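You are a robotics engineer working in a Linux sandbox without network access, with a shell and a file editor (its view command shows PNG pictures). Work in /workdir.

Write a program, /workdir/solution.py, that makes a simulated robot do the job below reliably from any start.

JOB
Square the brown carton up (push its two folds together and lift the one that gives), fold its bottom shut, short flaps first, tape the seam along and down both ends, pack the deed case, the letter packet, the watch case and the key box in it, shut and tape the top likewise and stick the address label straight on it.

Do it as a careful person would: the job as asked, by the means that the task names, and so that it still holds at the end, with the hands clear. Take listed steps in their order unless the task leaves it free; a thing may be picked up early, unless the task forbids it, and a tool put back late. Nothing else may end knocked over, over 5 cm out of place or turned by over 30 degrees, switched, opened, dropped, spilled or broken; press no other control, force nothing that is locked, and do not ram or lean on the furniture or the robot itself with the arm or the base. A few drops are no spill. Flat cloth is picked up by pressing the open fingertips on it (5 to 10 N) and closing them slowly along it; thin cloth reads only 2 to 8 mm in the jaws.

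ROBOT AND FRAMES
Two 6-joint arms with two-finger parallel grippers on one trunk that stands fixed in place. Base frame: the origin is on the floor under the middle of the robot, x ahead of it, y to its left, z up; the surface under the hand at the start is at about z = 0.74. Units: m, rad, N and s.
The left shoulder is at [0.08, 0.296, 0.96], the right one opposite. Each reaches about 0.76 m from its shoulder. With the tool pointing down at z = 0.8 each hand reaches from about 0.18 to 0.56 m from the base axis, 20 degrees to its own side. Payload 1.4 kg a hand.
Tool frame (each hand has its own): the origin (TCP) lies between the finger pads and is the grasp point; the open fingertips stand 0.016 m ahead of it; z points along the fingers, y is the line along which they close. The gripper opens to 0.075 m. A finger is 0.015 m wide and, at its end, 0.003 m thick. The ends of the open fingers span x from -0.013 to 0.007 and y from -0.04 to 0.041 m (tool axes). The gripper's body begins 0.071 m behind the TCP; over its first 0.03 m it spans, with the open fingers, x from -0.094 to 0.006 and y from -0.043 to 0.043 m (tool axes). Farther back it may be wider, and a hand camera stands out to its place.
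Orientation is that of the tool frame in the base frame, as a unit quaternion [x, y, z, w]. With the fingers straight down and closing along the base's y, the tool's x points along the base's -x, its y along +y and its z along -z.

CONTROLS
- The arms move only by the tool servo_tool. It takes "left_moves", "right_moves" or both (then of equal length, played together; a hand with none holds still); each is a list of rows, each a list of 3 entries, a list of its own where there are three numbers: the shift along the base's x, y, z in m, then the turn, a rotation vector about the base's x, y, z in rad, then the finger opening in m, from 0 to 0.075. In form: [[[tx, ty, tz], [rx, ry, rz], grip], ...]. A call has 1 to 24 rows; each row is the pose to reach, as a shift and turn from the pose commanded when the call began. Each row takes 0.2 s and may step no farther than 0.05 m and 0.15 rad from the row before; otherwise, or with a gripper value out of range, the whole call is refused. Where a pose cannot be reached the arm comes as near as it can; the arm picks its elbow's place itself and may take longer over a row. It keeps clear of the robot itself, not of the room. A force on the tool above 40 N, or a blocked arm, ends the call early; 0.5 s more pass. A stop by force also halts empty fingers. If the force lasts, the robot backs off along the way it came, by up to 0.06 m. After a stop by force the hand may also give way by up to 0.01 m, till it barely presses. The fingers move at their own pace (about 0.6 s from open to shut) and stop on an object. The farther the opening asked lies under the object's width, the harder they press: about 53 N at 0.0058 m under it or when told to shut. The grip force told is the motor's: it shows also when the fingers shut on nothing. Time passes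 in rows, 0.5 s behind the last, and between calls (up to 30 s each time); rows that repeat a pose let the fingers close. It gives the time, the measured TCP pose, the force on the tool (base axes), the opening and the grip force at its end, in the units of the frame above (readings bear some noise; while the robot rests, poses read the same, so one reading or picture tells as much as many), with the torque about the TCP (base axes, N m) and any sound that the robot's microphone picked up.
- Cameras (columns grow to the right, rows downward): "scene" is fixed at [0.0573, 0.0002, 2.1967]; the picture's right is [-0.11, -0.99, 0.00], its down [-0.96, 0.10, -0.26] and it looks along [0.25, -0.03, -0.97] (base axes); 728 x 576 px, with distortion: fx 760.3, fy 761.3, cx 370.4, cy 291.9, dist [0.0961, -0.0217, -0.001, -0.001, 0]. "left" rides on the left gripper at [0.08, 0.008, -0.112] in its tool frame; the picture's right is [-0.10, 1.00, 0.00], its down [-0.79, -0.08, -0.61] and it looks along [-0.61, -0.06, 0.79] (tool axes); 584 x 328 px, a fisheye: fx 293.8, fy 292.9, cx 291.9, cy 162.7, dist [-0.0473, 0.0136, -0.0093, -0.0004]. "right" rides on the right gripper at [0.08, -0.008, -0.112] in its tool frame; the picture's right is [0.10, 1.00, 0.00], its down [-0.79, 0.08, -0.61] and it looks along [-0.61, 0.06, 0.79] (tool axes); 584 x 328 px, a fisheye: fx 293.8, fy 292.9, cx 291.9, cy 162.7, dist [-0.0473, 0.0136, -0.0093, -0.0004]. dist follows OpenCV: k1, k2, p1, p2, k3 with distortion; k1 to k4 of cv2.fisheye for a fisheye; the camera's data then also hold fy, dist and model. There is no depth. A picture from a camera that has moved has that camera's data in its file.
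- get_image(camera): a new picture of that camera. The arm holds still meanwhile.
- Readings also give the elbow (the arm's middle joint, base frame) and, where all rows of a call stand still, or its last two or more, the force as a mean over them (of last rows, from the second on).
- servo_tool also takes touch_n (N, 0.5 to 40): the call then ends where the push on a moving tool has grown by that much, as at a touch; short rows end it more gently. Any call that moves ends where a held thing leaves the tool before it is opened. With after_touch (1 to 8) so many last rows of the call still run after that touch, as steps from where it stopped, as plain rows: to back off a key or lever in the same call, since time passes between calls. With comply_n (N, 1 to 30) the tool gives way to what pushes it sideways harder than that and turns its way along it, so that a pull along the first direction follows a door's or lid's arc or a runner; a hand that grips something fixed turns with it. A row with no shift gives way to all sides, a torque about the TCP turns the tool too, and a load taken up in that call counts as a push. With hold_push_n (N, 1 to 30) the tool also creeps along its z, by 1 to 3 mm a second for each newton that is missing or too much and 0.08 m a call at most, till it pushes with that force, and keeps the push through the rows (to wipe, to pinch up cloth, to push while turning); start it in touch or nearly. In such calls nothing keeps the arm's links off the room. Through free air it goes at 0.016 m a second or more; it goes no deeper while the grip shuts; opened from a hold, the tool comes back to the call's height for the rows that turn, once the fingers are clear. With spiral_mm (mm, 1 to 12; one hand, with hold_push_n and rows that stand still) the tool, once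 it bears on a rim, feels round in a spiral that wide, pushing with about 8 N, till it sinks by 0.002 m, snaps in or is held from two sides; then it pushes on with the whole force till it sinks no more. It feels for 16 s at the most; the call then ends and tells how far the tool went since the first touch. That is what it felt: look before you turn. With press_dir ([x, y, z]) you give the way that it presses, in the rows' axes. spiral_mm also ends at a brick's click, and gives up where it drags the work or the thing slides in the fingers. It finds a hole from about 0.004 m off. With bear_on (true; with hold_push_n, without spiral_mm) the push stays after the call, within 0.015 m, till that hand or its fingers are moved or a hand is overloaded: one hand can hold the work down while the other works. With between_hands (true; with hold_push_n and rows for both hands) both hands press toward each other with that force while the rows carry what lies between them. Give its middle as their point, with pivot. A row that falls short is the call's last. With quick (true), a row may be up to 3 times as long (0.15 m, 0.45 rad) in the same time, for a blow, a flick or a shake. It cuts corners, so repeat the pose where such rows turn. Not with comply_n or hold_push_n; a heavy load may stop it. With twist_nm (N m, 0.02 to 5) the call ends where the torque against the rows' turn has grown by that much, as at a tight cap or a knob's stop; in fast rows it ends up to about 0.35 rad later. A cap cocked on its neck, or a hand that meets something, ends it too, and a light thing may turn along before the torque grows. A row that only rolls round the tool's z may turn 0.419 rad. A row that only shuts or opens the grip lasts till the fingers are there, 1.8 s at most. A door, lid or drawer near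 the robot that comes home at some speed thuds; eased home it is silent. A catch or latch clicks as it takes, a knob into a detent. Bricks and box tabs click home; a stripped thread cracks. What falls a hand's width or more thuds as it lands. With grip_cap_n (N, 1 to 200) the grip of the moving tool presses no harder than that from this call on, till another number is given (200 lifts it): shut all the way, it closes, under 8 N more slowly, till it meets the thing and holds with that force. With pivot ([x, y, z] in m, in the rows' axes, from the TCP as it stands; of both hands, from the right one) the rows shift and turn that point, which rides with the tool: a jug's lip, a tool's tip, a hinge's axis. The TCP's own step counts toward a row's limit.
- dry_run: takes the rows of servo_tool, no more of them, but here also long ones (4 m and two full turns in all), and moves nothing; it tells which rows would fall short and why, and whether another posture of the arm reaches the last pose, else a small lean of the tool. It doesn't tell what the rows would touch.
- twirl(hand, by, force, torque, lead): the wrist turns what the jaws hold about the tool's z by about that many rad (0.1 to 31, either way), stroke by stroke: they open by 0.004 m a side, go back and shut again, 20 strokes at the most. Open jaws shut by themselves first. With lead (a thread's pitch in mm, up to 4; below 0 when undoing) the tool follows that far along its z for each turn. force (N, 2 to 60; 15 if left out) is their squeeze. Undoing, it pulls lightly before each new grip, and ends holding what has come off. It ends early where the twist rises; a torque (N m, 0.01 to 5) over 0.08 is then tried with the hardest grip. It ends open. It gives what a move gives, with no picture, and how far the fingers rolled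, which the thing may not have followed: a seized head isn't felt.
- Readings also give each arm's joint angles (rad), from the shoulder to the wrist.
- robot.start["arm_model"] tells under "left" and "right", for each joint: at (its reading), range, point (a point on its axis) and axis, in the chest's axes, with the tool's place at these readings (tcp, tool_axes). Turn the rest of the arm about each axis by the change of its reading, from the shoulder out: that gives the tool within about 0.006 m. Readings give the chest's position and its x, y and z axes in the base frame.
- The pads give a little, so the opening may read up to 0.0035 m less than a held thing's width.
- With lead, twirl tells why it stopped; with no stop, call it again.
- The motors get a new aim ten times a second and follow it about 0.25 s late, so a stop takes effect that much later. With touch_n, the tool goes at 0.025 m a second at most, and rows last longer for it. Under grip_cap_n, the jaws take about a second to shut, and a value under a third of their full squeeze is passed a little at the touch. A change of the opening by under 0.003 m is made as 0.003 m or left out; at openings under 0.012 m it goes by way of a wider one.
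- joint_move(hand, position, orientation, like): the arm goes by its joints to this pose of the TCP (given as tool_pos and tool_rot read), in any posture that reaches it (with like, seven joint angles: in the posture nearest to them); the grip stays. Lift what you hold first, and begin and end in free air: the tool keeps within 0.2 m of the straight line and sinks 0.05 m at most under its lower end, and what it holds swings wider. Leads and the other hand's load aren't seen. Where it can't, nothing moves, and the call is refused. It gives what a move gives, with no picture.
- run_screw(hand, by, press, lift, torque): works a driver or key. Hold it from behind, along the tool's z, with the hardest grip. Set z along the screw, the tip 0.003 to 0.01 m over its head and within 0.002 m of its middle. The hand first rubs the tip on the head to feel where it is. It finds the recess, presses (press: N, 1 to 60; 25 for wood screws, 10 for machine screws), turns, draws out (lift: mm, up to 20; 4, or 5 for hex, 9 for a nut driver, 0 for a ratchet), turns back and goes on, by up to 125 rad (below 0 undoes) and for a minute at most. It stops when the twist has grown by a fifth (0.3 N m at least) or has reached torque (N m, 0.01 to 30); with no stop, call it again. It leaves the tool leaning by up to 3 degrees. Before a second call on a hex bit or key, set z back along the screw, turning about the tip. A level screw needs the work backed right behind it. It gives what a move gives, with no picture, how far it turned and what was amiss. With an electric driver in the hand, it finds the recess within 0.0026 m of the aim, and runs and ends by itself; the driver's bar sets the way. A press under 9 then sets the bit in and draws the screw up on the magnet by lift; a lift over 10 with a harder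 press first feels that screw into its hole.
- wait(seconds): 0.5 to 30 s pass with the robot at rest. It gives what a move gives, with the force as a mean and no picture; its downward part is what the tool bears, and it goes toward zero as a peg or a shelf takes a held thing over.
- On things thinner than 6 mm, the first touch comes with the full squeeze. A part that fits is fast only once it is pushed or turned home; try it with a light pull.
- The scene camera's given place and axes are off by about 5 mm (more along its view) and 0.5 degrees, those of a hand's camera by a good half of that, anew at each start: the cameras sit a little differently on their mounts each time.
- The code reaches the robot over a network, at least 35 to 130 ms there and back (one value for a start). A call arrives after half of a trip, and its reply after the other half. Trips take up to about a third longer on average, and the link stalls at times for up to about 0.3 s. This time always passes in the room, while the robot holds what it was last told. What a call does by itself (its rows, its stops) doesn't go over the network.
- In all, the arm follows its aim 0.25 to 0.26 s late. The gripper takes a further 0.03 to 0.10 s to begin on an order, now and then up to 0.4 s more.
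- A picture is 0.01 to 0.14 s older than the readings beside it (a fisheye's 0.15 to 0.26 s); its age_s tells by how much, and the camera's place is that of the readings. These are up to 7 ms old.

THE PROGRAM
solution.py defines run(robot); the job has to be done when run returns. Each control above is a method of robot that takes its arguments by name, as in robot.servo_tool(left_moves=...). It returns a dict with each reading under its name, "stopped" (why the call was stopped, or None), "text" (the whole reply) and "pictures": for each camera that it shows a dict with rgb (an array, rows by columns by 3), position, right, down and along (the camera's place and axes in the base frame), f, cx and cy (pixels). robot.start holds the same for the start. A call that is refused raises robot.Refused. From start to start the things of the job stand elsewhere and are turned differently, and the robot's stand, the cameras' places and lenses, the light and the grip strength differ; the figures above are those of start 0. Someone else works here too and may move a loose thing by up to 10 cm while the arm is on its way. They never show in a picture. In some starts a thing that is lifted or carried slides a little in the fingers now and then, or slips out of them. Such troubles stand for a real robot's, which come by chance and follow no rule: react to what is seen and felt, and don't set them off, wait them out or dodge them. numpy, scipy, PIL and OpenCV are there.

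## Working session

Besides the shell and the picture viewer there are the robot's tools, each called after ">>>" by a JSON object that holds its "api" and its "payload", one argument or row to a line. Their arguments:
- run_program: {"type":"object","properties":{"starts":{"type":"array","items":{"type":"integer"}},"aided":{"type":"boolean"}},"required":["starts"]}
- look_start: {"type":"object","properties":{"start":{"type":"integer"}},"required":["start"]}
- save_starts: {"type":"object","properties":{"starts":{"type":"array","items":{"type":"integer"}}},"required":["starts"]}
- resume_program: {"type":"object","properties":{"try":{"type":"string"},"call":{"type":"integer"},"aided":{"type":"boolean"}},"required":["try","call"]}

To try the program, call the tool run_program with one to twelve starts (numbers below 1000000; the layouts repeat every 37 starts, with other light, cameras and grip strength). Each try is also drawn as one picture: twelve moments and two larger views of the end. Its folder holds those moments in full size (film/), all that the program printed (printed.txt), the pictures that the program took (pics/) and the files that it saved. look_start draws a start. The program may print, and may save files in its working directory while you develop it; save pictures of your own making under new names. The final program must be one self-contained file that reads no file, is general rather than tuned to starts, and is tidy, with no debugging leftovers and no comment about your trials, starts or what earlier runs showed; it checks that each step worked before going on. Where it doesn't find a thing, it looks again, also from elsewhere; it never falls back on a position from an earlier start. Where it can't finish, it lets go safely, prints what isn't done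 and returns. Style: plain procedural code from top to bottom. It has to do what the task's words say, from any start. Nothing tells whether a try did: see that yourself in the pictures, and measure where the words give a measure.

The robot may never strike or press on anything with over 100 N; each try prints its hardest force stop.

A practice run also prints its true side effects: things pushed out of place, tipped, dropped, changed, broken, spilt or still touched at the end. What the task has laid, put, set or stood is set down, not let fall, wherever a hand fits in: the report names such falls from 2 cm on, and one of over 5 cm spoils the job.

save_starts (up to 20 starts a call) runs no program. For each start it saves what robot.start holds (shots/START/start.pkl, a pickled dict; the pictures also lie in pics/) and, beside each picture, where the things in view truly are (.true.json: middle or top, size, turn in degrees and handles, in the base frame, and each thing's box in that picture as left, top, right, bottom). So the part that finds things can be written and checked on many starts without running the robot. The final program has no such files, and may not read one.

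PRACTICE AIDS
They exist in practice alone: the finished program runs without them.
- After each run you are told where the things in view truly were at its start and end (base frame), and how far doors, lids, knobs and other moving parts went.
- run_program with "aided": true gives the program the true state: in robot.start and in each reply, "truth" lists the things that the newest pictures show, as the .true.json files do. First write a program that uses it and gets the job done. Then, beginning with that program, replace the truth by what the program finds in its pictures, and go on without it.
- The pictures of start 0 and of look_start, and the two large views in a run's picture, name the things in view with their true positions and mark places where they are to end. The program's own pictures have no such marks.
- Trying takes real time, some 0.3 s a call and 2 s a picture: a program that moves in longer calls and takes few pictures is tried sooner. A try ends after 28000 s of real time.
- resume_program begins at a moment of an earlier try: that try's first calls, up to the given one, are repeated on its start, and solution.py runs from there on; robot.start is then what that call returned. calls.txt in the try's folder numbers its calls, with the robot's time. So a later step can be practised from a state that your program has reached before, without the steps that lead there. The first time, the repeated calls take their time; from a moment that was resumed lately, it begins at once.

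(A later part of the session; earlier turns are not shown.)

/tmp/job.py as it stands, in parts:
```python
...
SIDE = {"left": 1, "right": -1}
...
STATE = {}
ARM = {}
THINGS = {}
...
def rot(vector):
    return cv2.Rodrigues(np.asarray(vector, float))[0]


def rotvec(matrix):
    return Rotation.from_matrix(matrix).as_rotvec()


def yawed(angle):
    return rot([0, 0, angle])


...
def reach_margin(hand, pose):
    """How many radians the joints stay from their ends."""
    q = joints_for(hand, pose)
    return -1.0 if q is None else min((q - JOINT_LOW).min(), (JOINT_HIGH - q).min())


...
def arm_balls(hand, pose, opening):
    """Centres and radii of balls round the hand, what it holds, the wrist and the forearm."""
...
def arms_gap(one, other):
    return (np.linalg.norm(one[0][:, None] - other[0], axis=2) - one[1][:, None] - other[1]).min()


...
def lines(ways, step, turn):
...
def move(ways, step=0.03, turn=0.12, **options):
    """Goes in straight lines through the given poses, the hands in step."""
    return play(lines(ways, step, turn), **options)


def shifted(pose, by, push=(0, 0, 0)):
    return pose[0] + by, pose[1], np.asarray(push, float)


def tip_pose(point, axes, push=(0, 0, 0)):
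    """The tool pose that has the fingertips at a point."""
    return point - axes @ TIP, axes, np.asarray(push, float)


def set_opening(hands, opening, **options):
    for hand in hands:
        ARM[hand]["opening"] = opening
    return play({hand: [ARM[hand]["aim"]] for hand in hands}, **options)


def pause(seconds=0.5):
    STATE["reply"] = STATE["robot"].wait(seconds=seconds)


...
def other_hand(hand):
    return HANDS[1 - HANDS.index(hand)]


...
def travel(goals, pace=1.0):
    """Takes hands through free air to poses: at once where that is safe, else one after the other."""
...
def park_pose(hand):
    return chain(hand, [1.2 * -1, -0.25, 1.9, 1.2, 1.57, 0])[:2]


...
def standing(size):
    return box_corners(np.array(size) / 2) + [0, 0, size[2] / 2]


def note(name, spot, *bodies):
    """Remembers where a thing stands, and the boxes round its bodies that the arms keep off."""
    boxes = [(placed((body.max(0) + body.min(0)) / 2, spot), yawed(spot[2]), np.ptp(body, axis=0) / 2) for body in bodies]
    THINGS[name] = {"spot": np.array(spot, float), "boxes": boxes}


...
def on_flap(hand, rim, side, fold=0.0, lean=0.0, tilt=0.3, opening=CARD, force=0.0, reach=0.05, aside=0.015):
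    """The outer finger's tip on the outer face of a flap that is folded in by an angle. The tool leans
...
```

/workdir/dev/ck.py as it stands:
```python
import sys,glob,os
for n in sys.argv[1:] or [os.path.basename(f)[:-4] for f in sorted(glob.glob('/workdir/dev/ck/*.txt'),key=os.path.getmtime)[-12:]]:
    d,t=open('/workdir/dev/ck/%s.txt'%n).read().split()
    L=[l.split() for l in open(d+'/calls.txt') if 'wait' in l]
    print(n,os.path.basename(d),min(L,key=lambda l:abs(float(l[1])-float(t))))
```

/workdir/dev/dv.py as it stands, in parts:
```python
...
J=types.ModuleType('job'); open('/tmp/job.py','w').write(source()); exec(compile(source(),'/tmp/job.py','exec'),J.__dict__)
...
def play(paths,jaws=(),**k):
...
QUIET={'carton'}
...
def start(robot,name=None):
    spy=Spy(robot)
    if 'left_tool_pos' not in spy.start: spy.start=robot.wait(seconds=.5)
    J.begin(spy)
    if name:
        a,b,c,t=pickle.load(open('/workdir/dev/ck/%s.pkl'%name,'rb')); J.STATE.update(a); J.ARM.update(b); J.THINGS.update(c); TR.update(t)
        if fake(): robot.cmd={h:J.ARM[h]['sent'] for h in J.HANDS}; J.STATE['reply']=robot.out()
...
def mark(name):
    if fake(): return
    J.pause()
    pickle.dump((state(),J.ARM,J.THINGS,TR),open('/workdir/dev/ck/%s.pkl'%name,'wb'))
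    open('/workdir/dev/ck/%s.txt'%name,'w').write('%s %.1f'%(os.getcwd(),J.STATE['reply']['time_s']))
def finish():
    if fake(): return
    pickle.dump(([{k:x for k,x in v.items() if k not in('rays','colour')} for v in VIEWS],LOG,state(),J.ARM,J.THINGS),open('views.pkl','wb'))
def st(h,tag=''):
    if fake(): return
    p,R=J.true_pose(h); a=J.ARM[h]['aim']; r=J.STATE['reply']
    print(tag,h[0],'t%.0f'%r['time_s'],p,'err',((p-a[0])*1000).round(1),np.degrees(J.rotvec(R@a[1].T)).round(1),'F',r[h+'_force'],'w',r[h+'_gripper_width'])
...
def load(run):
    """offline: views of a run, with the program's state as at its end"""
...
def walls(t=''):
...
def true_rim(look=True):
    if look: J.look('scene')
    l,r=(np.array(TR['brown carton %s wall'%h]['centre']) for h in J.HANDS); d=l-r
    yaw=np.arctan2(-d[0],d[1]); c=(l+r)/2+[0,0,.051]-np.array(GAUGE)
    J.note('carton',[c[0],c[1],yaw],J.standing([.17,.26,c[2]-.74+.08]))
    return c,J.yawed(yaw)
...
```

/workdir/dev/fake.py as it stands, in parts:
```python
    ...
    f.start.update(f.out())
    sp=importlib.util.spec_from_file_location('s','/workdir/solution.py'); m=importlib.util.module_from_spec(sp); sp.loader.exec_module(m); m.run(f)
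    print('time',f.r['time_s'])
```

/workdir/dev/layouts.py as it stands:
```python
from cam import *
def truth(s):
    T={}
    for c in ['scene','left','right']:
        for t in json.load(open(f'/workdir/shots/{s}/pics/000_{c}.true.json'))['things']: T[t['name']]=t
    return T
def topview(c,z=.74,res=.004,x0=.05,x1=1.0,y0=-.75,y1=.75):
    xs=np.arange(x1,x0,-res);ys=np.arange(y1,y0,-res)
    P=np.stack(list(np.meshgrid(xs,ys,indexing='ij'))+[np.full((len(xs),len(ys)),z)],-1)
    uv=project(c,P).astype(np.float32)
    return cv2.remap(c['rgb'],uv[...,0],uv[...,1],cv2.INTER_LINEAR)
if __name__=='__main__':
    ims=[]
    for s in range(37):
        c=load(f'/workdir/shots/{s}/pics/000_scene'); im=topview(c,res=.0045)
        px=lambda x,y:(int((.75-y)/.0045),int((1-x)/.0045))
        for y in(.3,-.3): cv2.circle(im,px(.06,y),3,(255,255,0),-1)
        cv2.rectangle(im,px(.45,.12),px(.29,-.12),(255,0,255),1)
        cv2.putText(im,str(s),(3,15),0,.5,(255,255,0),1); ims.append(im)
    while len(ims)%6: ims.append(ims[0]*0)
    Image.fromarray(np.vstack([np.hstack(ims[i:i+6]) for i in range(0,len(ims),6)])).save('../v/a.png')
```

>>> {"api": "resume_program", "payload": {
  "try": "047_start19",
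  "call": 96,
  "aided": true
}}

```text
start 19: the program ran to its end; ended at 156 s after 12 calls; force stops 0; side effects: cp carton left bottom is still touched; picture: runs/050_start19/film.png
truly, at the start (base frame, m): brown carton middle [0.45, 0.122, 0.742], turned -94.0 degrees; deed case middle [0.489, -0.445, 0.758], turned 113.0 degrees; brown carton inside top [0.405, 0.125, 0.823], turned -94.0 degrees; letter packet middle [0.308, 0.481, 0.752], turned 110.0 degrees; watch case middle [0.425, 0.538, 0.756], turned -101.0 degrees; key box middle [0.429, 0.348, 0.753], turned 77.0 degrees; address label middle [0.54, 0.38, 0.815], turned -90.0 degrees; brown carton back bottom flap middle [0.348, -0.031, 0.751], turned to 0.0 degrees (shut 90.0, open 0.0); brown carton front bottom flap middle [0.359, 0.128, 0.742], turned to 0.0 degrees (shut 90.0, open 0.0); brown carton back wall middle [0.439, -0.037, 0.751], turned to 178.0 degrees (shut 90.0, open 0.0); brown carton left bottom flap middle [0.365, 0.168, 0.748], turned to 0.0 degrees (shut 90.0, open 0.0); brown carton left wall middle [0.453, 0.162, 0.748], turned to 2.0 degrees (shut 90.0, open 0.0); label feeder middle [0.566, 0.38, 0.777], turned -90.0 degrees; brown carton back top flap middle [0.53, -0.043, 0.751], turned to 0.0 degrees (shut 90.0, open 0.0); brown carton left top flap middle [0.54, 0.157, 0.748], turned to 0.0 degrees (shut 90.0, open 0.0); brown carton front top flap middle [0.541, 0.116, 0.742], turned to 0.0 degrees (shut 90.0, open 0.0)
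truly, at the end (base frame, m): brown carton middle [0.332, -0.009, 0.871], turned -86.0 degrees; deed case middle [0.489, -0.445, 0.758], turned 113.0 degrees; brown carton inside top [0.414, -0.004, 0.916], turned -86.0 degrees; letter packet middle [0.308, 0.481, 0.752], turned 110.0 degrees; watch case middle [0.425, 0.538, 0.756], turned -101.0 degrees; key box middle [0.429, 0.348, 0.753], turned 77.0 degrees; address label middle [0.54, 0.38, 0.815], turned -90.0 degrees; brown carton left bottom flap middle [0.406, 0.114, 0.959], turned to 1.1 degrees (shut 90.0, open 0.0); brown carton right bottom flap middle [0.421, -0.089, 0.926], turned to 78.9 degrees (shut 90.0, open 0.0); brown carton front bottom flap middle [0.332, -0.009, 0.963], turned to 0.0 degrees (shut 90.0, open 0.0); brown carton left wall middle [0.406, 0.114, 0.871], turned to 87.5 degrees (shut 90.0, open 0.0); brown carton right wall middle [0.422, -0.129, 0.872], turned to 87.5 degrees (shut 90.0, open 0.0); brown carton back bottom flap middle [0.496, -0.005, 0.963], turned to -0.2 degrees (shut 90.0, open 0.0); brown carton back wall middle [0.496, -0.005, 0.872], turned to 92.5 degrees (shut 90.0, open 0.0); brown carton left top flap middle [0.406, 0.114, 0.784], turned to 0.0 degrees (shut 90.0, open 0.0); brown carton front top flap middle [0.333, -0.009, 0.78], turned to 0.8 degrees (shut 90.0, open 0.0)
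truly, parts that move: brown carton back bottom flap turns from 90 (shut) to 0 (open) degrees: 0 at the start, -0.2 to 0 on the way, -0.2 at the end; brown carton front bottom flap turns from 90 (shut) to 0 (open) degrees: 0 at the start, 0 to 0 on the way, 0 at the end; brown carton back wall turns from 90 (shut) to 0 (open) degrees: 178 at the start, 89.7 to 178 on the way, 92.5 at the end; brown carton left bottom flap turns from 90 (shut) to 0 (open) degrees: 0 at the start, 0 to 4.7 on the way, 1.1 at the end; brown carton left wall turns from 90 (shut) to 0 (open) degrees: 2 at the start, 2 to 90.3 on the way, 87.5 at the end; brown carton back top flap turns from 90 (shut) to 0 (open) degrees: 0 at the start, 0 to 0 on the way, 0 at the end; brown carton left top flap turns from 90 (shut) to 0 (open) degrees: 0 at the start, 0 to 0 on the way, 0 at the end; brown carton front top flap turns from 90 (shut) to 0 (open) degrees: 0 at the start, 0 to 1.5 on the way, 0.8 at the end
sq t143 [-1.6, 1.5, -0.8] [2.3, -0.6, 3.9] a [89.8] l[0.405, 0.113, 0.872] r[0.411, -0.13, 0.871] lb 1 rb 1
.75 t147 [0.3, 5.7, -0.6] [-0.9, -6.7, -0.5] a [89.0] l[0.404, 0.124, 0.872] r[0.413, -0.12, 0.877] lb 5 rb 29
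1.2 t150 [-1.5, 3.6, 2.4] [1.7, -1.5, 4.1] a [89.5] l[0.405, 0.125, 0.871] r[0.411, -0.118, 0.871] lb 4 rb 64
 r t150 [ 0.381 -0.063  0.959] err [ 1.5 -9.2 -3.1] [-2.6 -0.6  0.5] F [1.7, -1.5, 4.1] w 0.0406
2.35 t152 [-1.0, 0.8, -0.5] [1.5, 1.5, 4.1] a [90.3] l[0.404, 0.119, 0.872] r[0.409, -0.124, 0.871] lb 2 rb 141 ft 2
 r t152 [ 0.38  -0.082  0.903] err [ 0.8 -5.1 -1.2] [-1.3 -0.2  0. ] F [1.5, 1.5, 4.1] w 0.0402
back t155 [0.4, 0.1, 3.5] [0.9, 0.4, 0.1] a [87.5] l[0.406, 0.114, 0.871] r[0.422, -0.129, 0.872] lb 1 rb 79
```

```bash
cd /workdir && python dev/ck.py r19; cat > solution.py <<'E'
import sys; sys.path.insert(0,'/workdir/dev')
from dv import *
def run(robot):
    start(robot,'r19')
    try:
        QUIET.update(['gun']); T=J.together; R,L='right','left'; O=J.on_flap
        rim=(np.array([.40,-.012,.922]),J.yawed(-.02))
        def braced(h,poses):
            o=J.other_hand(h); a=J.ARM[o]['aim']
            return {h:poses,o:[(a[0],a[1],-p[2]*[1,1,0]*(1.2 if p[2][1]*J.SIDE[h]<0 else .3)) for p in poses]}
        def short(h,top):
            sd=J.SIDE[h]*Y; F=4.5
            J.play({h:[O(h,rim,sd,f,-f) for f in np.linspace(0,.3,4)]})
            J.play(braced(h,[O(h,rim,sd,.3+.45*t,-.3+.3*t,.3-.2*t,.014+.026*t,6,.05+.015*t) for t in np.linspace(0,1,8)]),{h:.04}); walls('.75')
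            J.play(braced(h,[O(h,rim,sd,f,np.interp(f,[.75,1.57,2],[0,.2,.0]),.1,.04,F,np.interp(f,[1.4,2.3],[.065,.045])) for f in np.linspace(.75,top,16)])); walls(top)
            J.play(braced(h,[O(h,rim,sd,f,.2,.1,.04,0,.06) for f in np.linspace(top,.5,8)])); walls('back')
        J.move({R:[O(R,rim,-Y,0,.3,.3,.04,reach=.1)]})
        J.travel({R:O(R,rim,X,tilt=.65,reach=.1,aside=.07)}); J.move({R:[O(R,rim,X,tilt=.6,aside=.07)]},step=.015); J.set_opening([R],0); walls('held'); mark('one19')
        short(L,2.3)
        J.move({L:[O(L,rim,Y,0,.3,.3,.04,reach=.1)]}); J.set_opening([R],.04); J.move({R:[O(R,rim,X,tilt=.65,reach=.1,aside=.07)]}); J.pause(3); walls('free'); mark('two19')
        rim=true_rim(False); print(rim[0],J.rotvec(rim[1]))
        def both(f,F=0,gap=0,reach=.06):
            P={h:O(h,rim,sd,f,.15,.65,0,F,reach,0) for h,sd in ((L,-X),(R,X))}
            return {h:J.shifted(p,rim[1]@(sd*(gap+.005*np.cos(f))),p[2]) for (h,p),sd in zip(P.items(),(-X,X))}
        for h in J.HANDS: J.ARM[h]['opening']=0
        J.travel(both(0,0,.025,.11)); J.move(T([both(0,0,.025),both(0)]),step=.01)
        for a,b in ((0,.6),(.6,1.1),(1.1,1.57)):
            J.play(T([both(f,7) for f in np.linspace(a,b,7)])); walls(b)
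        mark('long19')
    except J.Trouble as e: print(e)
    finally: finish()
E
python dev/fake.py 19
```

```text
r19 050_start19 ['108', '156.1', 's', 'wait']
[0.43  0.013 0.861] [ 0.     0.    -0.106]
there is no free way for the arm
time 22.0
```

```bash
cd /workdir && sed -i 's/rim=true_rim(False); print/rim=rim if fake() else true_rim(False); print/' solution.py && python dev/fake.py 19
```

```text
[ 0.4   -0.012  0.922] [ 0.    0.   -0.02]
there is no free way for the arm
time 22.0
```

```bash
cd /workdir && cat > /tmp/t.py <<'E'
import sys; sys.path.insert(0,'/workdir/dev')
from dv import *
import pickle
a,b,c,t=pickle.load(open('/workdir/dev/ck/r19.pkl','rb')); J.STATE.update(a); J.ARM.update(b); J.THINGS.update(c)
rim=(np.array([.40,-.012,.922]),J.yawed(0))
for tilt in (.65,.8,1.0):
 for lean in (0,.15):
  for sds in ((-X,X),(X,-X)):
    o=[]
    for f,gap,reach in ((0,.025,.11),(0,.025,.06),(.8,0,.06),(1.57,0,.06)):
        P={h:J.shifted(J.on_flap(h,rim,sd,f,lean,tilt,0,0,reach,0),sd*gap) for h,sd in zip(J.HANDS,sds)}
        o.append([*[J.reach_margin(h,P[h]) for h in J.HANDS],J.arms_gap(*[J.arm_balls(h,P[h],0) for h in J.HANDS])])
    print(tilt,lean,sds[0][0],np.round(o,2).tolist())
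E
python /tmp/t.py
```

```text
0.65 0 -1.0 [[0.52, -1.0, 0.11], [0.72, -1.0, 0.11], [0.68, 0.48, -0.01], [0.8, 0.69, -0.03]]
0.65 0 1.0 [[-1.0, 0.5, 0.11], [-1.0, 0.7, 0.11], [0.48, 0.66, -0.01], [0.7, 0.78, -0.03]]
0.65 0.15 -1.0 [[0.65, -1.0, 0.16], [0.85, -1.0, 0.16], [0.84, 0.24, 0.02], [0.97, 0.48, -0.02]]
0.65 0.15 1.0 [[-1.0, 0.63, 0.15], [-1.0, 0.83, 0.15], [0.23, 0.83, 0.02], [0.49, 0.96, -0.02]]
0.8 0 -1.0 [[0.71, -1.0, 0.13], [0.91, 0.3, 0.13], [0.86, 0.65, 0.01], [0.89, 0.84, -0.02]]
0.8 0 1.0 [[-1.0, 0.67, 0.12], [0.23, 0.87, 0.12], [0.68, 0.83, 0.01], [0.87, 0.87, -0.02]]
0.8 0.15 -1.0 [[0.83, -1.0, 0.16], [1.03, -1.0, 0.16], [1.0, 0.44, 0.04], [0.98, 0.66, 0.01]]
0.8 0.15 1.0 [[-1.0, 0.79, 0.16], [-1.0, 0.99, 0.16], [0.46, 0.97, 0.04], [0.69, 0.95, 0.01]]
1.0 0 -1.0 [[0.81, 0.36, 0.15], [0.81, 0.61, 0.15], [0.73, 0.64, 0.04], [0.71, 0.65, 0.01]]
1.0 0 1.0 [[0.33, 0.76, 0.15], [0.64, 0.76, 0.15], [0.67, 0.69, 0.04], [0.68, 0.68, 0.01]]
1.0 0.15 -1.0 [[0.91, -1.0, 0.18], [0.85, 0.33, 0.17], [0.81, 0.59, 0.06], [0.79, 0.59, 0.03]]
1.0 0.15 1.0 [[-1.0, 0.86, 0.18], [0.33, 0.81, 0.18], [0.61, 0.77, 0.06], [0.62, 0.75, 0.03]]
```

```bash
cd /workdir && sed -i 's/O(h,rim,sd,f,.15,.65,0,F,reach,0)/O(h,rim,sd,f,.1,1.0,0,F,reach,0)/; s/both(0,0,.025,.11)/both(0,0,.025,.09)/' solution.py && python dev/fake.py 19
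```

```text
[ 0.4   -0.012  0.922] [ 0.    0.   -0.02]
time 36.0
```

>>> {"api": "resume_program", "payload": {
  "try": "050_start19",
  "call": 108,
  "aided": true
}}

```text
start 19: the program ran to its end; ended at 194 s after 28 calls; force stops 2, the hardest at 54 N; side effects: cp carton back bottom is still touched; cp carton front bottom is still touched; picture: runs/051_start19/film.png
truly, at the start (base frame, m): brown carton middle [0.45, 0.122, 0.742], turned -94.0 degrees; deed case middle [0.489, -0.445, 0.758], turned 113.0 degrees; brown carton inside top [0.405, 0.125, 0.823], turned -94.0 degrees; letter packet middle [0.308, 0.481, 0.752], turned 110.0 degrees; watch case middle [0.425, 0.538, 0.756], turned -101.0 degrees; key box middle [0.429, 0.348, 0.753], turned 77.0 degrees; address label middle [0.54, 0.38, 0.815], turned -90.0 degrees; brown carton back bottom flap middle [0.348, -0.031, 0.751], turned to 0.0 degrees (shut 90.0, open 0.0); brown carton front bottom flap middle [0.359, 0.128, 0.742], turned to 0.0 degrees (shut 90.0, open 0.0); brown carton back wall middle [0.439, -0.037, 0.751], turned to 178.0 degrees (shut 90.0, open 0.0); brown carton left bottom flap middle [0.365, 0.168, 0.748], turned to 0.0 degrees (shut 90.0, open 0.0); brown carton left wall middle [0.453, 0.162, 0.748], turned to 2.0 degrees (shut 90.0, open 0.0); label feeder middle [0.566, 0.38, 0.777], turned -90.0 degrees; brown carton back top flap middle [0.53, -0.043, 0.751], turned to 0.0 degrees (shut 90.0, open 0.0); brown carton left top flap middle [0.54, 0.157, 0.748], turned to 0.0 degrees (shut 90.0, open 0.0); brown carton front top flap middle [0.541, 0.116, 0.742], turned to 0.0 degrees (shut 90.0, open 0.0)
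truly, at the end (base frame, m): brown carton middle [0.356, -0.007, 0.871], turned -94.0 degrees; deed case middle [0.489, -0.445, 0.758], turned 113.0 degrees; brown carton inside top [0.437, -0.012, 0.916], turned -94.0 degrees; letter packet middle [0.308, 0.481, 0.752], turned 110.0 degrees; watch case middle [0.425, 0.538, 0.756], turned -101.0 degrees; key box middle [0.429, 0.348, 0.753], turned 77.0 degrees; address label middle [0.54, 0.38, 0.815], turned -90.0 degrees; brown carton front bottom flap middle [0.357, -0.007, 0.963], turned to 2.4 degrees (shut 90.0, open 0.0); brown carton back bottom flap middle [0.517, -0.021, 0.963], turned to 3.1 degrees (shut 90.0, open 0.0); brown carton left bottom flap middle [0.441, 0.07, 0.934], turned to 67.3 degrees (shut 90.0, open 0.0); brown carton back wall middle [0.519, -0.021, 0.871], turned to 91.7 degrees (shut 90.0, open 0.0); brown carton right bottom flap middle [0.433, -0.097, 0.93], turned to 73.4 degrees (shut 90.0, open 0.0); brown carton left wall middle [0.445, 0.108, 0.871], turned to 88.3 degrees (shut 90.0, open 0.0); brown carton right wall middle [0.43, -0.136, 0.871], turned to 88.3 degrees (shut 90.0, open 0.0); brown carton front top flap middle [0.355, -0.007, 0.78], turned to -1.0 degrees (shut 90.0, open 0.0); brown carton back top flap middle [0.518, -0.021, 0.78], turned to 1.5 degrees (shut 90.0, open 0.0)
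truly, parts that move: brown carton back bottom flap turns from 90 (shut) to 0 (open) degrees: 0 at the start, -0.3 to 8.1 on the way, 3.1 at the end; brown carton front bottom flap turns from 90 (shut) to 0 (open) degrees: 0 at the start, -2.6 to 8.7 on the way, 2.4 at the end; brown carton back wall turns from 90 (shut) to 0 (open) degrees: 178 at the start, 87 to 178 on the way, 91.7 at the end; brown carton left bottom flap turns from 90 (shut) to 0 (open) degrees: 0 at the start, 0 to 126.8 on the way, 67.3 at the end; brown carton left wall turns from 90 (shut) to 0 (open) degrees: 2 at the start, 2 to 93 on the way, 88.3 at the end; brown carton back top flap turns from 90 (shut) to 0 (open) degrees: 0 at the start, 0 to 4.7 on the way, 1.5 at the end; brown carton left top flap turns from 90 (shut) to 0 (open) degrees: 0 at the start, 0 to 0 on the way, 0 at the end; brown carton front top flap turns from 90 (shut) to 0 (open) degrees: 0 at the start, -3.1 to 1.5 on the way, -1 at the end
held t163 [0.8, 0.6, -0.1] [-1.7, -0.7, 0.4] a [91.3] l[0.405, 0.114, 0.871] r[0.407, -0.13, 0.871] lb 1 rb 73
.75 t168 [-2.5, 7.3, -1.5] [-0.8, -6.7, -0.2] a [93.0] l[0.403, 0.109, 0.872] r[0.412, -0.134, 0.872] lb 27 rb 73 fb -3 bb 1 bt 1
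2.3 t171 [0.8, -2.6, 3.0] [0.5, -0.5, 2.6] a [87.4] l[0.406, 0.12, 0.871] r[0.403, -0.124, 0.871] lb 127 rb 73 fb -2 ft 1
back t174 [-0.2, 0.1, -0.1] [-0.8, 0.6, -0.1] a [87.6] l[0.406, 0.12, 0.871] r[0.404, -0.124, 0.872] lb 88 rb 73 fb -2
free t181 [-0.5, -0.8, 0.5] [0.9, 0.2, 0.1] a [87.6] l[0.407, 0.12, 0.871] r[0.404, -0.124, 0.871] lb 88 rb 73 fb -2
[ 0.398 -0.006  0.922] [ 0.     0.    -0.012]
0.6 t189 [-17.2, 9.9, 20.5] [15.4, -4.6, 11.8] a [90.0] l[0.424, 0.118, 0.871] r[0.393, -0.124, 0.871] lb 72 rb 73 fb 9 bb 8 ft -3 bt 5
   STOP t191 stopped in row 6 (left hand): the force on the tool passed its limit at 42 N (the readings are from after the 
1.1 t191 [-2.5, 0.3, 4.5] [1.6, 0.0, 5.8] a [88.9] l[0.439, 0.113, 0.871] r[0.419, -0.13, 0.871] lb 69 rb 73 fb 4 bb 5
   STOP t193 stopped in row 5 (left hand): the force on the tool passed its limit at 54 N (the readings are from after the 
1.57 t193 [-1.9, 0.8, 3.9] [0.9, -0.4, 4.6] a [88.1] l[0.445, 0.108, 0.871] r[0.43, -0.136, 0.871] lb 67 rb 73 fb 2 bb 2 ft -1 bt 2
```

```bash
cd /workdir && python dev/ck.py two19; cat > solution.py <<'E'
import sys; sys.path.insert(0,'/workdir/dev')
from dv import *
def run(robot):
    start(robot,'two19')
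    try:
        QUIET.update(['gun']); T=J.together; R,L='right','left'; O=J.on_flap
        rim=(np.array([.398,-.006,.922]),J.yawed(-.012))
        def sq(h,w,depth,F=0):
            s=J.SIDE[h]; A=rim[1]@J.rot([0,-.1,0])@J.DOWN
            return J.tip_pose(rim[0]+rim[1]@[-.02,s*(.125-w/2),-depth],A,-F*Z)
        def go(h,w,depth,F=0):
            P=J.lines({h:[sq(h,w,depth,F)]},.005,.1); J.play(P,{h:w})
        J.ARM[R]['opening']=.075; J.travel({R:sq(R,.075,-.05),L:J.park_pose(L)})
        go(R,.075,.03,3); walls('down')
        go(R,.035,.035,3); walls('135'); go(R,.075,.03); go(R,.075,-.04); walls('rest')
        go(R,.075,.03,3); go(R,.035,.035,3); J.pause(20); walls('held'); go(R,.075,.03); go(R,.075,-.04); walls('rest')
        go(R,.075,.03,3); go(R,.018,.035,3); walls('160'); go(R,.075,.03); go(R,.075,-.04); walls('rest'); J.pause(20); walls('later'); mark('r2')
    except J.Trouble as e: print(e)
    finally: finish()
E
python dev/fake.py 19
```

```text
two19 051_start19 ['127', '181.7', 's', 'wait']
time 75.6
```

>>> {"api": "resume_program", "payload": {
  "try": "051_start19",
  "call": 127,
  "aided": true
}}

```text
start 19: the program ran to its end; ended at 264 s after 24 calls; force stops 8, the hardest at 50 N; side effects: none; picture: runs/052_start19/film.png
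truly, at the start (base frame, m): brown carton middle [0.45, 0.122, 0.742], turned -94.0 degrees; deed case middle [0.489, -0.445, 0.758], turned 113.0 degrees; brown carton inside top [0.405, 0.125, 0.823], turned -94.0 degrees; letter packet middle [0.308, 0.481, 0.752], turned 110.0 degrees; watch case middle [0.425, 0.538, 0.756], turned -101.0 degrees; key box middle [0.429, 0.348, 0.753], turned 77.0 degrees; address label middle [0.54, 0.38, 0.815], turned -90.0 degrees; brown carton back bottom flap middle [0.348, -0.031, 0.751], turned to 0.0 degrees (shut 90.0, open 0.0); brown carton front bottom flap middle [0.359, 0.128, 0.742], turned to 0.0 degrees (shut 90.0, open 0.0); brown carton back wall middle [0.439, -0.037, 0.751], turned to 178.0 degrees (shut 90.0, open 0.0); brown carton left bottom flap middle [0.365, 0.168, 0.748], turned to 0.0 degrees (shut 90.0, open 0.0); brown carton left wall middle [0.453, 0.162, 0.748], turned to 2.0 degrees (shut 90.0, open 0.0); label feeder middle [0.566, 0.38, 0.777], turned -90.0 degrees; brown carton back top flap middle [0.53, -0.043, 0.751], turned to 0.0 degrees (shut 90.0, open 0.0); brown carton left top flap middle [0.54, 0.157, 0.748], turned to 0.0 degrees (shut 90.0, open 0.0); brown carton front top flap middle [0.541, 0.116, 0.742], turned to 0.0 degrees (shut 90.0, open 0.0)
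truly, at the end (base frame, m): brown carton middle [0.378, 0.086, 0.871], turned -162.0 degrees; deed case middle [0.489, -0.445, 0.758], turned 113.0 degrees; brown carton inside top [0.404, 0.008, 0.916], turned -162.0 degrees; letter packet middle [0.308, 0.481, 0.752], turned 110.0 degrees; watch case middle [0.425, 0.538, 0.756], turned -101.0 degrees; key box middle [0.429, 0.348, 0.753], turned 77.0 degrees; address label middle [0.54, 0.38, 0.815], turned -90.0 degrees; brown carton back bottom flap middle [0.425, -0.085, 0.96], turned to -19.6 degrees (shut 90.0, open 0.0); brown carton right bottom flap middle [0.321, -0.021, 0.93], turned to 73.3 degrees (shut 90.0, open 0.0); brown carton back wall middle [0.421, -0.072, 0.871], turned to 93.2 degrees (shut 90.0, open 0.0); brown carton right wall middle [0.284, -0.031, 0.871], turned to 86.8 degrees (shut 90.0, open 0.0); brown carton left bottom flap middle [0.479, 0.035, 0.935], turned to 65.9 degrees (shut 90.0, open 0.0); brown carton front bottom flap middle [0.378, 0.087, 0.963], turned to -1.3 degrees (shut 90.0, open 0.0); brown carton back top flap middle [0.422, -0.076, 0.78], turned to -6.2 degrees (shut 90.0, open 0.0); brown carton left wall middle [0.515, 0.045, 0.871], turned to 86.8 degrees (shut 90.0, open 0.0); brown carton right top flap middle [0.284, -0.031, 0.784], turned to 0.2 degrees (shut 90.0, open 0.0)
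truly, parts that move: brown carton back bottom flap turns from 90 (shut) to 0 (open) degrees: 0 at the start, -43.9 to 1 on the way, -19.6 at the end; brown carton front bottom flap turns from 90 (shut) to 0 (open) degrees: 0 at the start, -2.6 to 0 on the way, -1.3 at the end; brown carton back wall turns from 90 (shut) to 0 (open) degrees: 178 at the start, 87 to 178 on the way, 93.2 at the end; brown carton left bottom flap turns from 90 (shut) to 0 (open) degrees: 0 at the start, 0 to 126.8 on the way, 65.9 at the end; brown carton left wall turns from 90 (shut) to 0 (open) degrees: 2 at the start, 2 to 93 on the way, 86.8 at the end; brown carton back top flap turns from 90 (shut) to 0 (open) degrees: 0 at the start, -20.9 to 2.7 on the way, -6.2 at the end; brown carton left top flap turns from 90 (shut) to 0 (open) degrees: 0 at the start, 0 to 0 on the way, 0 at the end; brown carton front top flap turns from 90 (shut) to 0 (open) degrees: 0 at the start, 0 to 1.1 on the way, 0.1 at the end
   STOP t188 stopped in row 12 (right hand): the force on the tool passed its limit at 43 N (the readings are from after th
down t188 [-0.2, -0.1, 0.0] [-0.1, -0.8, -0.7] a [86.9] l[0.483, 0.085, 0.871] r[0.293, -0.067, 0.871] lb 66 rb 73 fb -1 bb -2
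   STOP t192 stopped in row 12 (right hand): the force on the tool passed its limit at 46 N (the readings are from after th
135 t192 [0.1, 0.1, -0.4] [-2.0, -1.7, 4.7] a [87.5] l[0.5, 0.059, 0.871] r[0.296, -0.074, 0.872] lb 66 rb 74 fb -1 bt 3
   STOP t195 stopped in row 7 (right hand): the force on the tool passed its limit at 48 N (the readings are from after the
rest t197 [-0.1, 0.2, 0.9] [-1.3, -1.9, -1.2] a [87.0] l[0.512, 0.047, 0.871] r[0.296, -0.065, 0.871] lb 66 rb 73 fb -1 bb -2 bt 1
   STOP t201 stopped in row 14 (right hand): the force on the tool passed its limit at 47 N (the readings are from after th
   STOP t204 stopped in row 8 (right hand): the force on the tool passed its limit at 50 N (the readings are from after the
held t224 [0.2, -0.4, -0.5] [-1.7, -0.7, 3.9] a [87.6] l[0.515, 0.037, 0.871] r[0.293, -0.063, 0.871] lb 66 rb 87 fb -1
   STOP t227 stopped in row 9 (right hand): the force on the tool passed its limit at 46 N (the readings are from after the
rest t230 [-0.6, -0.6, 0.0] [1.1, 1.2, 0.6] a [87.6] l[0.51, 0.037, 0.871] r[0.29, -0.069, 0.871] lb 66 rb 91 fb -1
   STOP t234 stopped in row 14 (right hand): the force on the tool passed its limit at 46 N (the readings are from after th
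   STOP t236 stopped in row 8 (right hand): the force on the tool passed its limit at 43 N (the readings are from after the
160 t236 [0.7, -0.8, 0.8] [-1.7, -1.1, 5.5] a [87.6] l[0.523, 0.027, 0.871] r[0.295, -0.06, 0.871] lb 66 rb 87 fb -1 bt -1
rest t242 [0.5, 0.4, -0.2] [-1.5, -1.2, -1.3] a [86.8] l[0.515, 0.045, 0.871] r[0.284, -0.031, 0.871] lb 66 rb 73 fb -1 bb -20 bt -6
later t263 [-0.9, 0.6, -0.3] [-0.7, -0.6, -0.2] a [86.8] l[0.515, 0.045, 0.871] r[0.284, -0.031, 0.871] lb 66 rb 73 fb -1 bb -20 bt -6
```

```bash
cd /workdir && python - <<'E'
s=open('/workdir/solution.py').read()
s=s.replace("J.ARM[R]['opening']=.075; J.travel({R:sq(R,.075,-.05),L:J.park_pose(L)})",
"""J.note('carton',[.398,-.006,0],J.standing([.17,.25,.262]))
        J.move({R:[J.shifted(J.ARM[R]['aim'],[-.02,-.08,.02])],L:[J.shifted(J.ARM[L]['aim'],[-.03,.07,.02])]})
        up=(sq(R,.075,-.11)[0],J.rot([0,-.3,0])@sq(R,.075,-.11)[1])
        J.ARM[R]['opening']=.075; J.travel({R:up,L:J.park_pose(L)}); go(R,.075,-.04); walls('above')""")
s=s.replace("J.play(P,{h:w})","assert J.play(P,{h:w})")
open('/workdir/solution.py','w').write(s)
E
python dev/fake.py 19
```

```text
   WARN {('r', 'ik'): (-0.095, 2, 3)}
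   WARN {('r', 'ik'): (-0.018, 0, 15)}
time 80.0
```

>>> {"api": "resume_program", "payload": {
  "try": "051_start19",
  "call": 127,
  "aided": true
}}

```text
start 19: the program ran to its end; ended at 265 s after 27 calls; force stops 0; side effects: none; picture: runs/053_start19/film.png
truly, at the start (base frame, m): brown carton middle [0.45, 0.122, 0.742], turned -94.0 degrees; deed case middle [0.489, -0.445, 0.758], turned 113.0 degrees; brown carton inside top [0.405, 0.125, 0.823], turned -94.0 degrees; letter packet middle [0.308, 0.481, 0.752], turned 110.0 degrees; watch case middle [0.425, 0.538, 0.756], turned -101.0 degrees; key box middle [0.429, 0.348, 0.753], turned 77.0 degrees; address label middle [0.54, 0.38, 0.815], turned -90.0 degrees; brown carton back bottom flap middle [0.348, -0.031, 0.751], turned to 0.0 degrees (shut 90.0, open 0.0); brown carton front bottom flap middle [0.359, 0.128, 0.742], turned to 0.0 degrees (shut 90.0, open 0.0); brown carton back wall middle [0.439, -0.037, 0.751], turned to 178.0 degrees (shut 90.0, open 0.0); brown carton left bottom flap middle [0.365, 0.168, 0.748], turned to 0.0 degrees (shut 90.0, open 0.0); brown carton left wall middle [0.453, 0.162, 0.748], turned to 2.0 degrees (shut 90.0, open 0.0); label feeder middle [0.566, 0.38, 0.777], turned -90.0 degrees; brown carton back top flap middle [0.53, -0.043, 0.751], turned to 0.0 degrees (shut 90.0, open 0.0); brown carton left top flap middle [0.54, 0.157, 0.748], turned to 0.0 degrees (shut 90.0, open 0.0); brown carton front top flap middle [0.541, 0.116, 0.742], turned to 0.0 degrees (shut 90.0, open 0.0)
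truly, at the end (base frame, m): brown carton middle [0.32, -0.001, 0.871], turned -84.0 degrees; deed case middle [0.489, -0.445, 0.758], turned 113.0 degrees; brown carton inside top [0.401, 0.007, 0.916], turned -84.0 degrees; letter packet middle [0.308, 0.481, 0.752], turned 110.0 degrees; watch case middle [0.425, 0.538, 0.756], turned -101.0 degrees; key box middle [0.429, 0.348, 0.753], turned 77.0 degrees; address label middle [0.54, 0.38, 0.815], turned -90.0 degrees; brown carton right bottom flap middle [0.412, -0.088, 0.891], turned to 132.0 degrees (shut 90.0, open 0.0); brown carton front bottom flap middle [0.319, -0.001, 0.963], turned to -1.6 degrees (shut 90.0, open 0.0); brown carton right wall middle [0.414, -0.118, 0.871], turned to 86.8 degrees (shut 90.0, open 0.0); brown carton back bottom flap middle [0.483, 0.007, 0.963], turned to 0.0 degrees (shut 90.0, open 0.0); brown carton back wall middle [0.483, 0.007, 0.871], turned to 93.2 degrees (shut 90.0, open 0.0); brown carton left bottom flap middle [0.391, 0.087, 0.935], turned to 65.8 degrees (shut 90.0, open 0.0); brown carton right top flap middle [0.414, -0.118, 0.784], turned to 0.6 degrees (shut 90.0, open 0.0); brown carton front top flap middle [0.32, -0.001, 0.78], turned to 0.6 degrees (shut 90.0, open 0.0); brown carton left wall middle [0.389, 0.124, 0.871], turned to 86.8 degrees (shut 90.0, open 0.0)
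truly, parts that move: brown carton back bottom flap turns from 90 (shut) to 0 (open) degrees: 0 at the start, -0.3 to 0 on the way, 0 at the end; brown carton front bottom flap turns from 90 (shut) to 0 (open) degrees: 0 at the start, -1.6 to 0 on the way, -1.6 at the end; brown carton back wall turns from 90 (shut) to 0 (open) degrees: 178 at the start, 92.4 to 178 on the way, 93.2 at the end; brown carton left bottom flap turns from 90 (shut) to 0 (open) degrees: 0 at the start, 0 to 87.8 on the way, 65.8 at the end; brown carton left wall turns from 90 (shut) to 0 (open) degrees: 2 at the start, 2 to 87.6 on the way, 86.8 at the end; brown carton back top flap turns from 90 (shut) to 0 (open) degrees: 0 at the start, -1.8 to 0 on the way, -0.2 at the end; brown carton left top flap turns from 90 (shut) to 0 (open) degrees: 0 at the start, 0 to 0 on the way, 0 at the end; brown carton front top flap turns from 90 (shut) to 0 (open) degrees: 0 at the start, 0 to 4 on the way, 0.6 at the end
   WARN {('r', 'ik'): (-0.095, 2, 3)}
   WARN {('r', 'ik'): (-0.018, 0, 15)}
above t191 [0.3, 0.6, 0.0] [1.4, 0.7, -0.3] a [87.6] l[0.407, 0.12, 0.871] r[0.404, -0.124, 0.871] lb 88 rb 73 fb -2
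down t194 [0.6, 0.0, 0.3] [0.8, -5.8, 24.3] a [87.3] r[0.397, -0.158, 0.865] b[0.479, -0.044, 0.897] lb 66 rb 117 fb -1 ft 4 bt -2
135 t196 [1.0, 0.3, 0.3] [0.1, -0.5, 4.9] a [87.0] r[0.403, -0.117, 0.847] b[0.486, -0.021, 0.914] lb 66 rb 126 fb -1
rest t201 [-0.2, 0.2, 0.1] [-0.3, -0.2, -1.2] a [87.2] r[0.412, -0.089, 0.871] b[0.48, 0.037, 0.871] lb 66 rb 120 fb -1
held t227 [0.9, 0.6, 0.4] [0.1, 2.1, 2.1] a [86.8] r[0.413, -0.111, 0.871] b[0.479, 0.017, 0.871] lb 66 rb 139 fb -1
rest t232 [0.3, 0.3, 0.0] [-1.7, -0.8, -1.1] a [86.9] l[0.382, 0.131, 0.871] r[0.413, -0.111, 0.871] lb 66 rb 130 fb -1
160 t238 [0.6, -0.5, -0.3] [0.6, 0.8, 4.5] a [86.7] r[0.414, -0.113, 0.871] b[0.485, 0.011, 0.874] lb 66 rb 157 fb -2
rest t243 [1.0, 0.9, 0.0] [-1.8, -1.2, -1.5] a [86.8] l[0.389, 0.124, 0.871] r[0.414, -0.118, 0.871] lb 66 rb 132 fb -2
later t264 [0.5, 1.1, -0.2] [-0.2, -0.7, -0.1] a [86.8] l[0.389, 0.124, 0.871] r[0.414, -0.118, 0.871] lb 66 rb 132 fb -2
```

```bash
cd /workdir && cat > /tmp/t.py <<'E'
import sys; sys.path.insert(0,'/workdir/dev')
from dv import *
import pickle
a,b,c,t=pickle.load(open('/workdir/dev/ck/r19.pkl','rb')); J.STATE.update(a); J.ARM.update(b); J.THINGS.update(c)
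for z in (.922,.845):
 for x,y in ((.40,-.01),(.40,-.05),(.44,-.04),(.38,.03)):
  for yaw in (-.15,0,.15,.3):
    rim=(np.array([x,y,z]),J.yawed(yaw)); o=[]
    for f,reach,aside in ((0,.06,.15),(0,.01,.065),(.66,.01,.065),(.66,.02,.14)):
        p=J.on_flap('right',rim,X,f,-f,1.3,.003,0,reach,aside); c,r=J.arm_balls('right',p,.01)
        o.append([J.reach_margin('right',p),(c[:,2]-r).min()-.74])
    print(z,x,y,yaw,np.round(o,2).tolist())
E
python /tmp/t.py
```

```text
0.922 0.4 -0.01 -0.15 [[0.24, 0.16], [0.35, 0.11], [0.5, 0.12], [0.31, 0.13]]
0.922 0.4 -0.01 0 [[0.09, 0.16], [0.27, 0.11], [0.36, 0.12], [0.21, 0.13]]
0.922 0.4 -0.01 0.15 [[-1.0, 0.16], [0.24, 0.11], [0.25, 0.12], [-0.21, 0.13]]
0.922 0.4 -0.01 0.3 [[-1.0, 0.16], [-1.0, 0.11], [0.03, 0.12], [-0.72, 0.13]]
0.922 0.4 -0.05 -0.15 [[0.24, 0.16], [0.29, 0.11], [0.4, 0.12], [0.22, 0.13]]
0.922 0.4 -0.05 0 [[-0.26, 0.16], [0.24, 0.11], [0.27, 0.12], [-0.12, 0.13]]
0.922 0.4 -0.05 0.15 [[-1.0, 0.16], [0.08, 0.11], [0.19, 0.12], [-0.65, 0.13]]
0.922 0.4 -0.05 0.3 [[-1.0, 0.16], [-1.0, 0.11], [-0.4, 0.12], [-0.99, 0.13]]
0.922 0.44 -0.04 -0.15 [[0.24, 0.16], [0.3, 0.11], [0.42, 0.12], [0.25, 0.13]]
0.922 0.44 -0.04 0 [[-0.35, 0.16], [0.24, 0.11], [0.29, 0.12], [0.07, 0.13]]
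0.922 0.44 -0.04 0.15 [[-1.0, 0.16], [-0.11, 0.11], [0.2, 0.12], [-0.51, 0.13]]
0.922 0.44 -0.04 0.3 [[-1.0, 0.16], [-1.0, 0.11], [-0.34, 0.12], [-1.0, 0.13]]
0.922 0.38 0.03 -0.15 [[0.28, 0.16], [0.44, 0.11], [0.63, 0.12], [0.42, 0.13]]
0.922 0.38 0.03 0 [[0.24, 0.16], [0.33, 0.11], [0.46, 0.12], [0.29, 0.13]]
0.922 0.38 0.03 0.15 [[-0.1, 0.16], [0.26, 0.11], [0.33, 0.12], [0.2, 0.13]]
0.922 0.38 0.03 0.3 [[-1.0, 0.16], [0.2, 0.11], [0.22, 0.12], [-0.33, 0.13]]
0.845 0.4 -0.01 -0.15 [[0.24, 0.09], [0.35, 0.04], [0.5, 0.05], [0.31, 0.05]]
0.845 0.4 -0.01 0 [[0.24, 0.09], [0.27, 0.04], [0.36, 0.05], [0.21, 0.05]]
0.845 0.4 -0.01 0.15 [[-0.25, 0.09], [0.24, 0.04], [0.25, 0.05], [-0.21, 0.05]]
0.845 0.4 -0.01 0.3 [[-1.0, 0.09], [-0.05, 0.04], [0.03, 0.05], [-0.72, 0.05]]
0.845 0.4 -0.05 -0.15 [[0.24, 0.09], [0.29, 0.04], [0.4, 0.05], [0.22, 0.05]]
0.845 0.4 -0.05 0 [[-0.03, 0.09], [0.24, 0.04], [0.27, 0.05], [-0.12, 0.05]]
0.845 0.4 -0.05 0.15 [[-0.52, 0.09], [0.22, 0.04], [0.19, 0.05], [-0.65, 0.05]]
0.845 0.4 -0.05 0.3 [[-1.0, 0.09], [-0.35, 0.04], [-0.4, 0.05], [-0.99, 0.05]]
0.845 0.44 -0.04 -0.15 [[0.24, 0.09], [0.3, 0.04], [0.42, 0.05], [0.25, 0.05]]
0.845 0.44 -0.04 0 [[-0.05, 0.09], [0.24, 0.04], [0.29, 0.05], [0.07, 0.05]]
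0.845 0.44 -0.04 0.15 [[-1.0, 0.09], [0.17, 0.04], [0.2, 0.05], [-0.51, 0.05]]
0.845 0.44 -0.04 0.3 [[-1.0, 0.09], [-1.0, 0.04], [-0.34, 0.05], [-0.92, 0.05]]
0.845 0.38 0.03 -0.15 [[0.28, 0.09], [0.44, 0.04], [0.45, 0.05], [0.42, 0.05]]
0.845 0.38 0.03 0 [[0.24, 0.09], [0.33, 0.04], [0.46, 0.05], [0.29, 0.05]]
0.845 0.38 0.03 0.15 [[0.17, 0.09], [0.26, 0.04], [0.33, 0.05], [0.2, 0.05]]
0.845 0.38 0.03 0.3 [[-1.0, 0.09], [0.24, 0.04], [0.22, 0.05], [-0.33, 0.05]]
```

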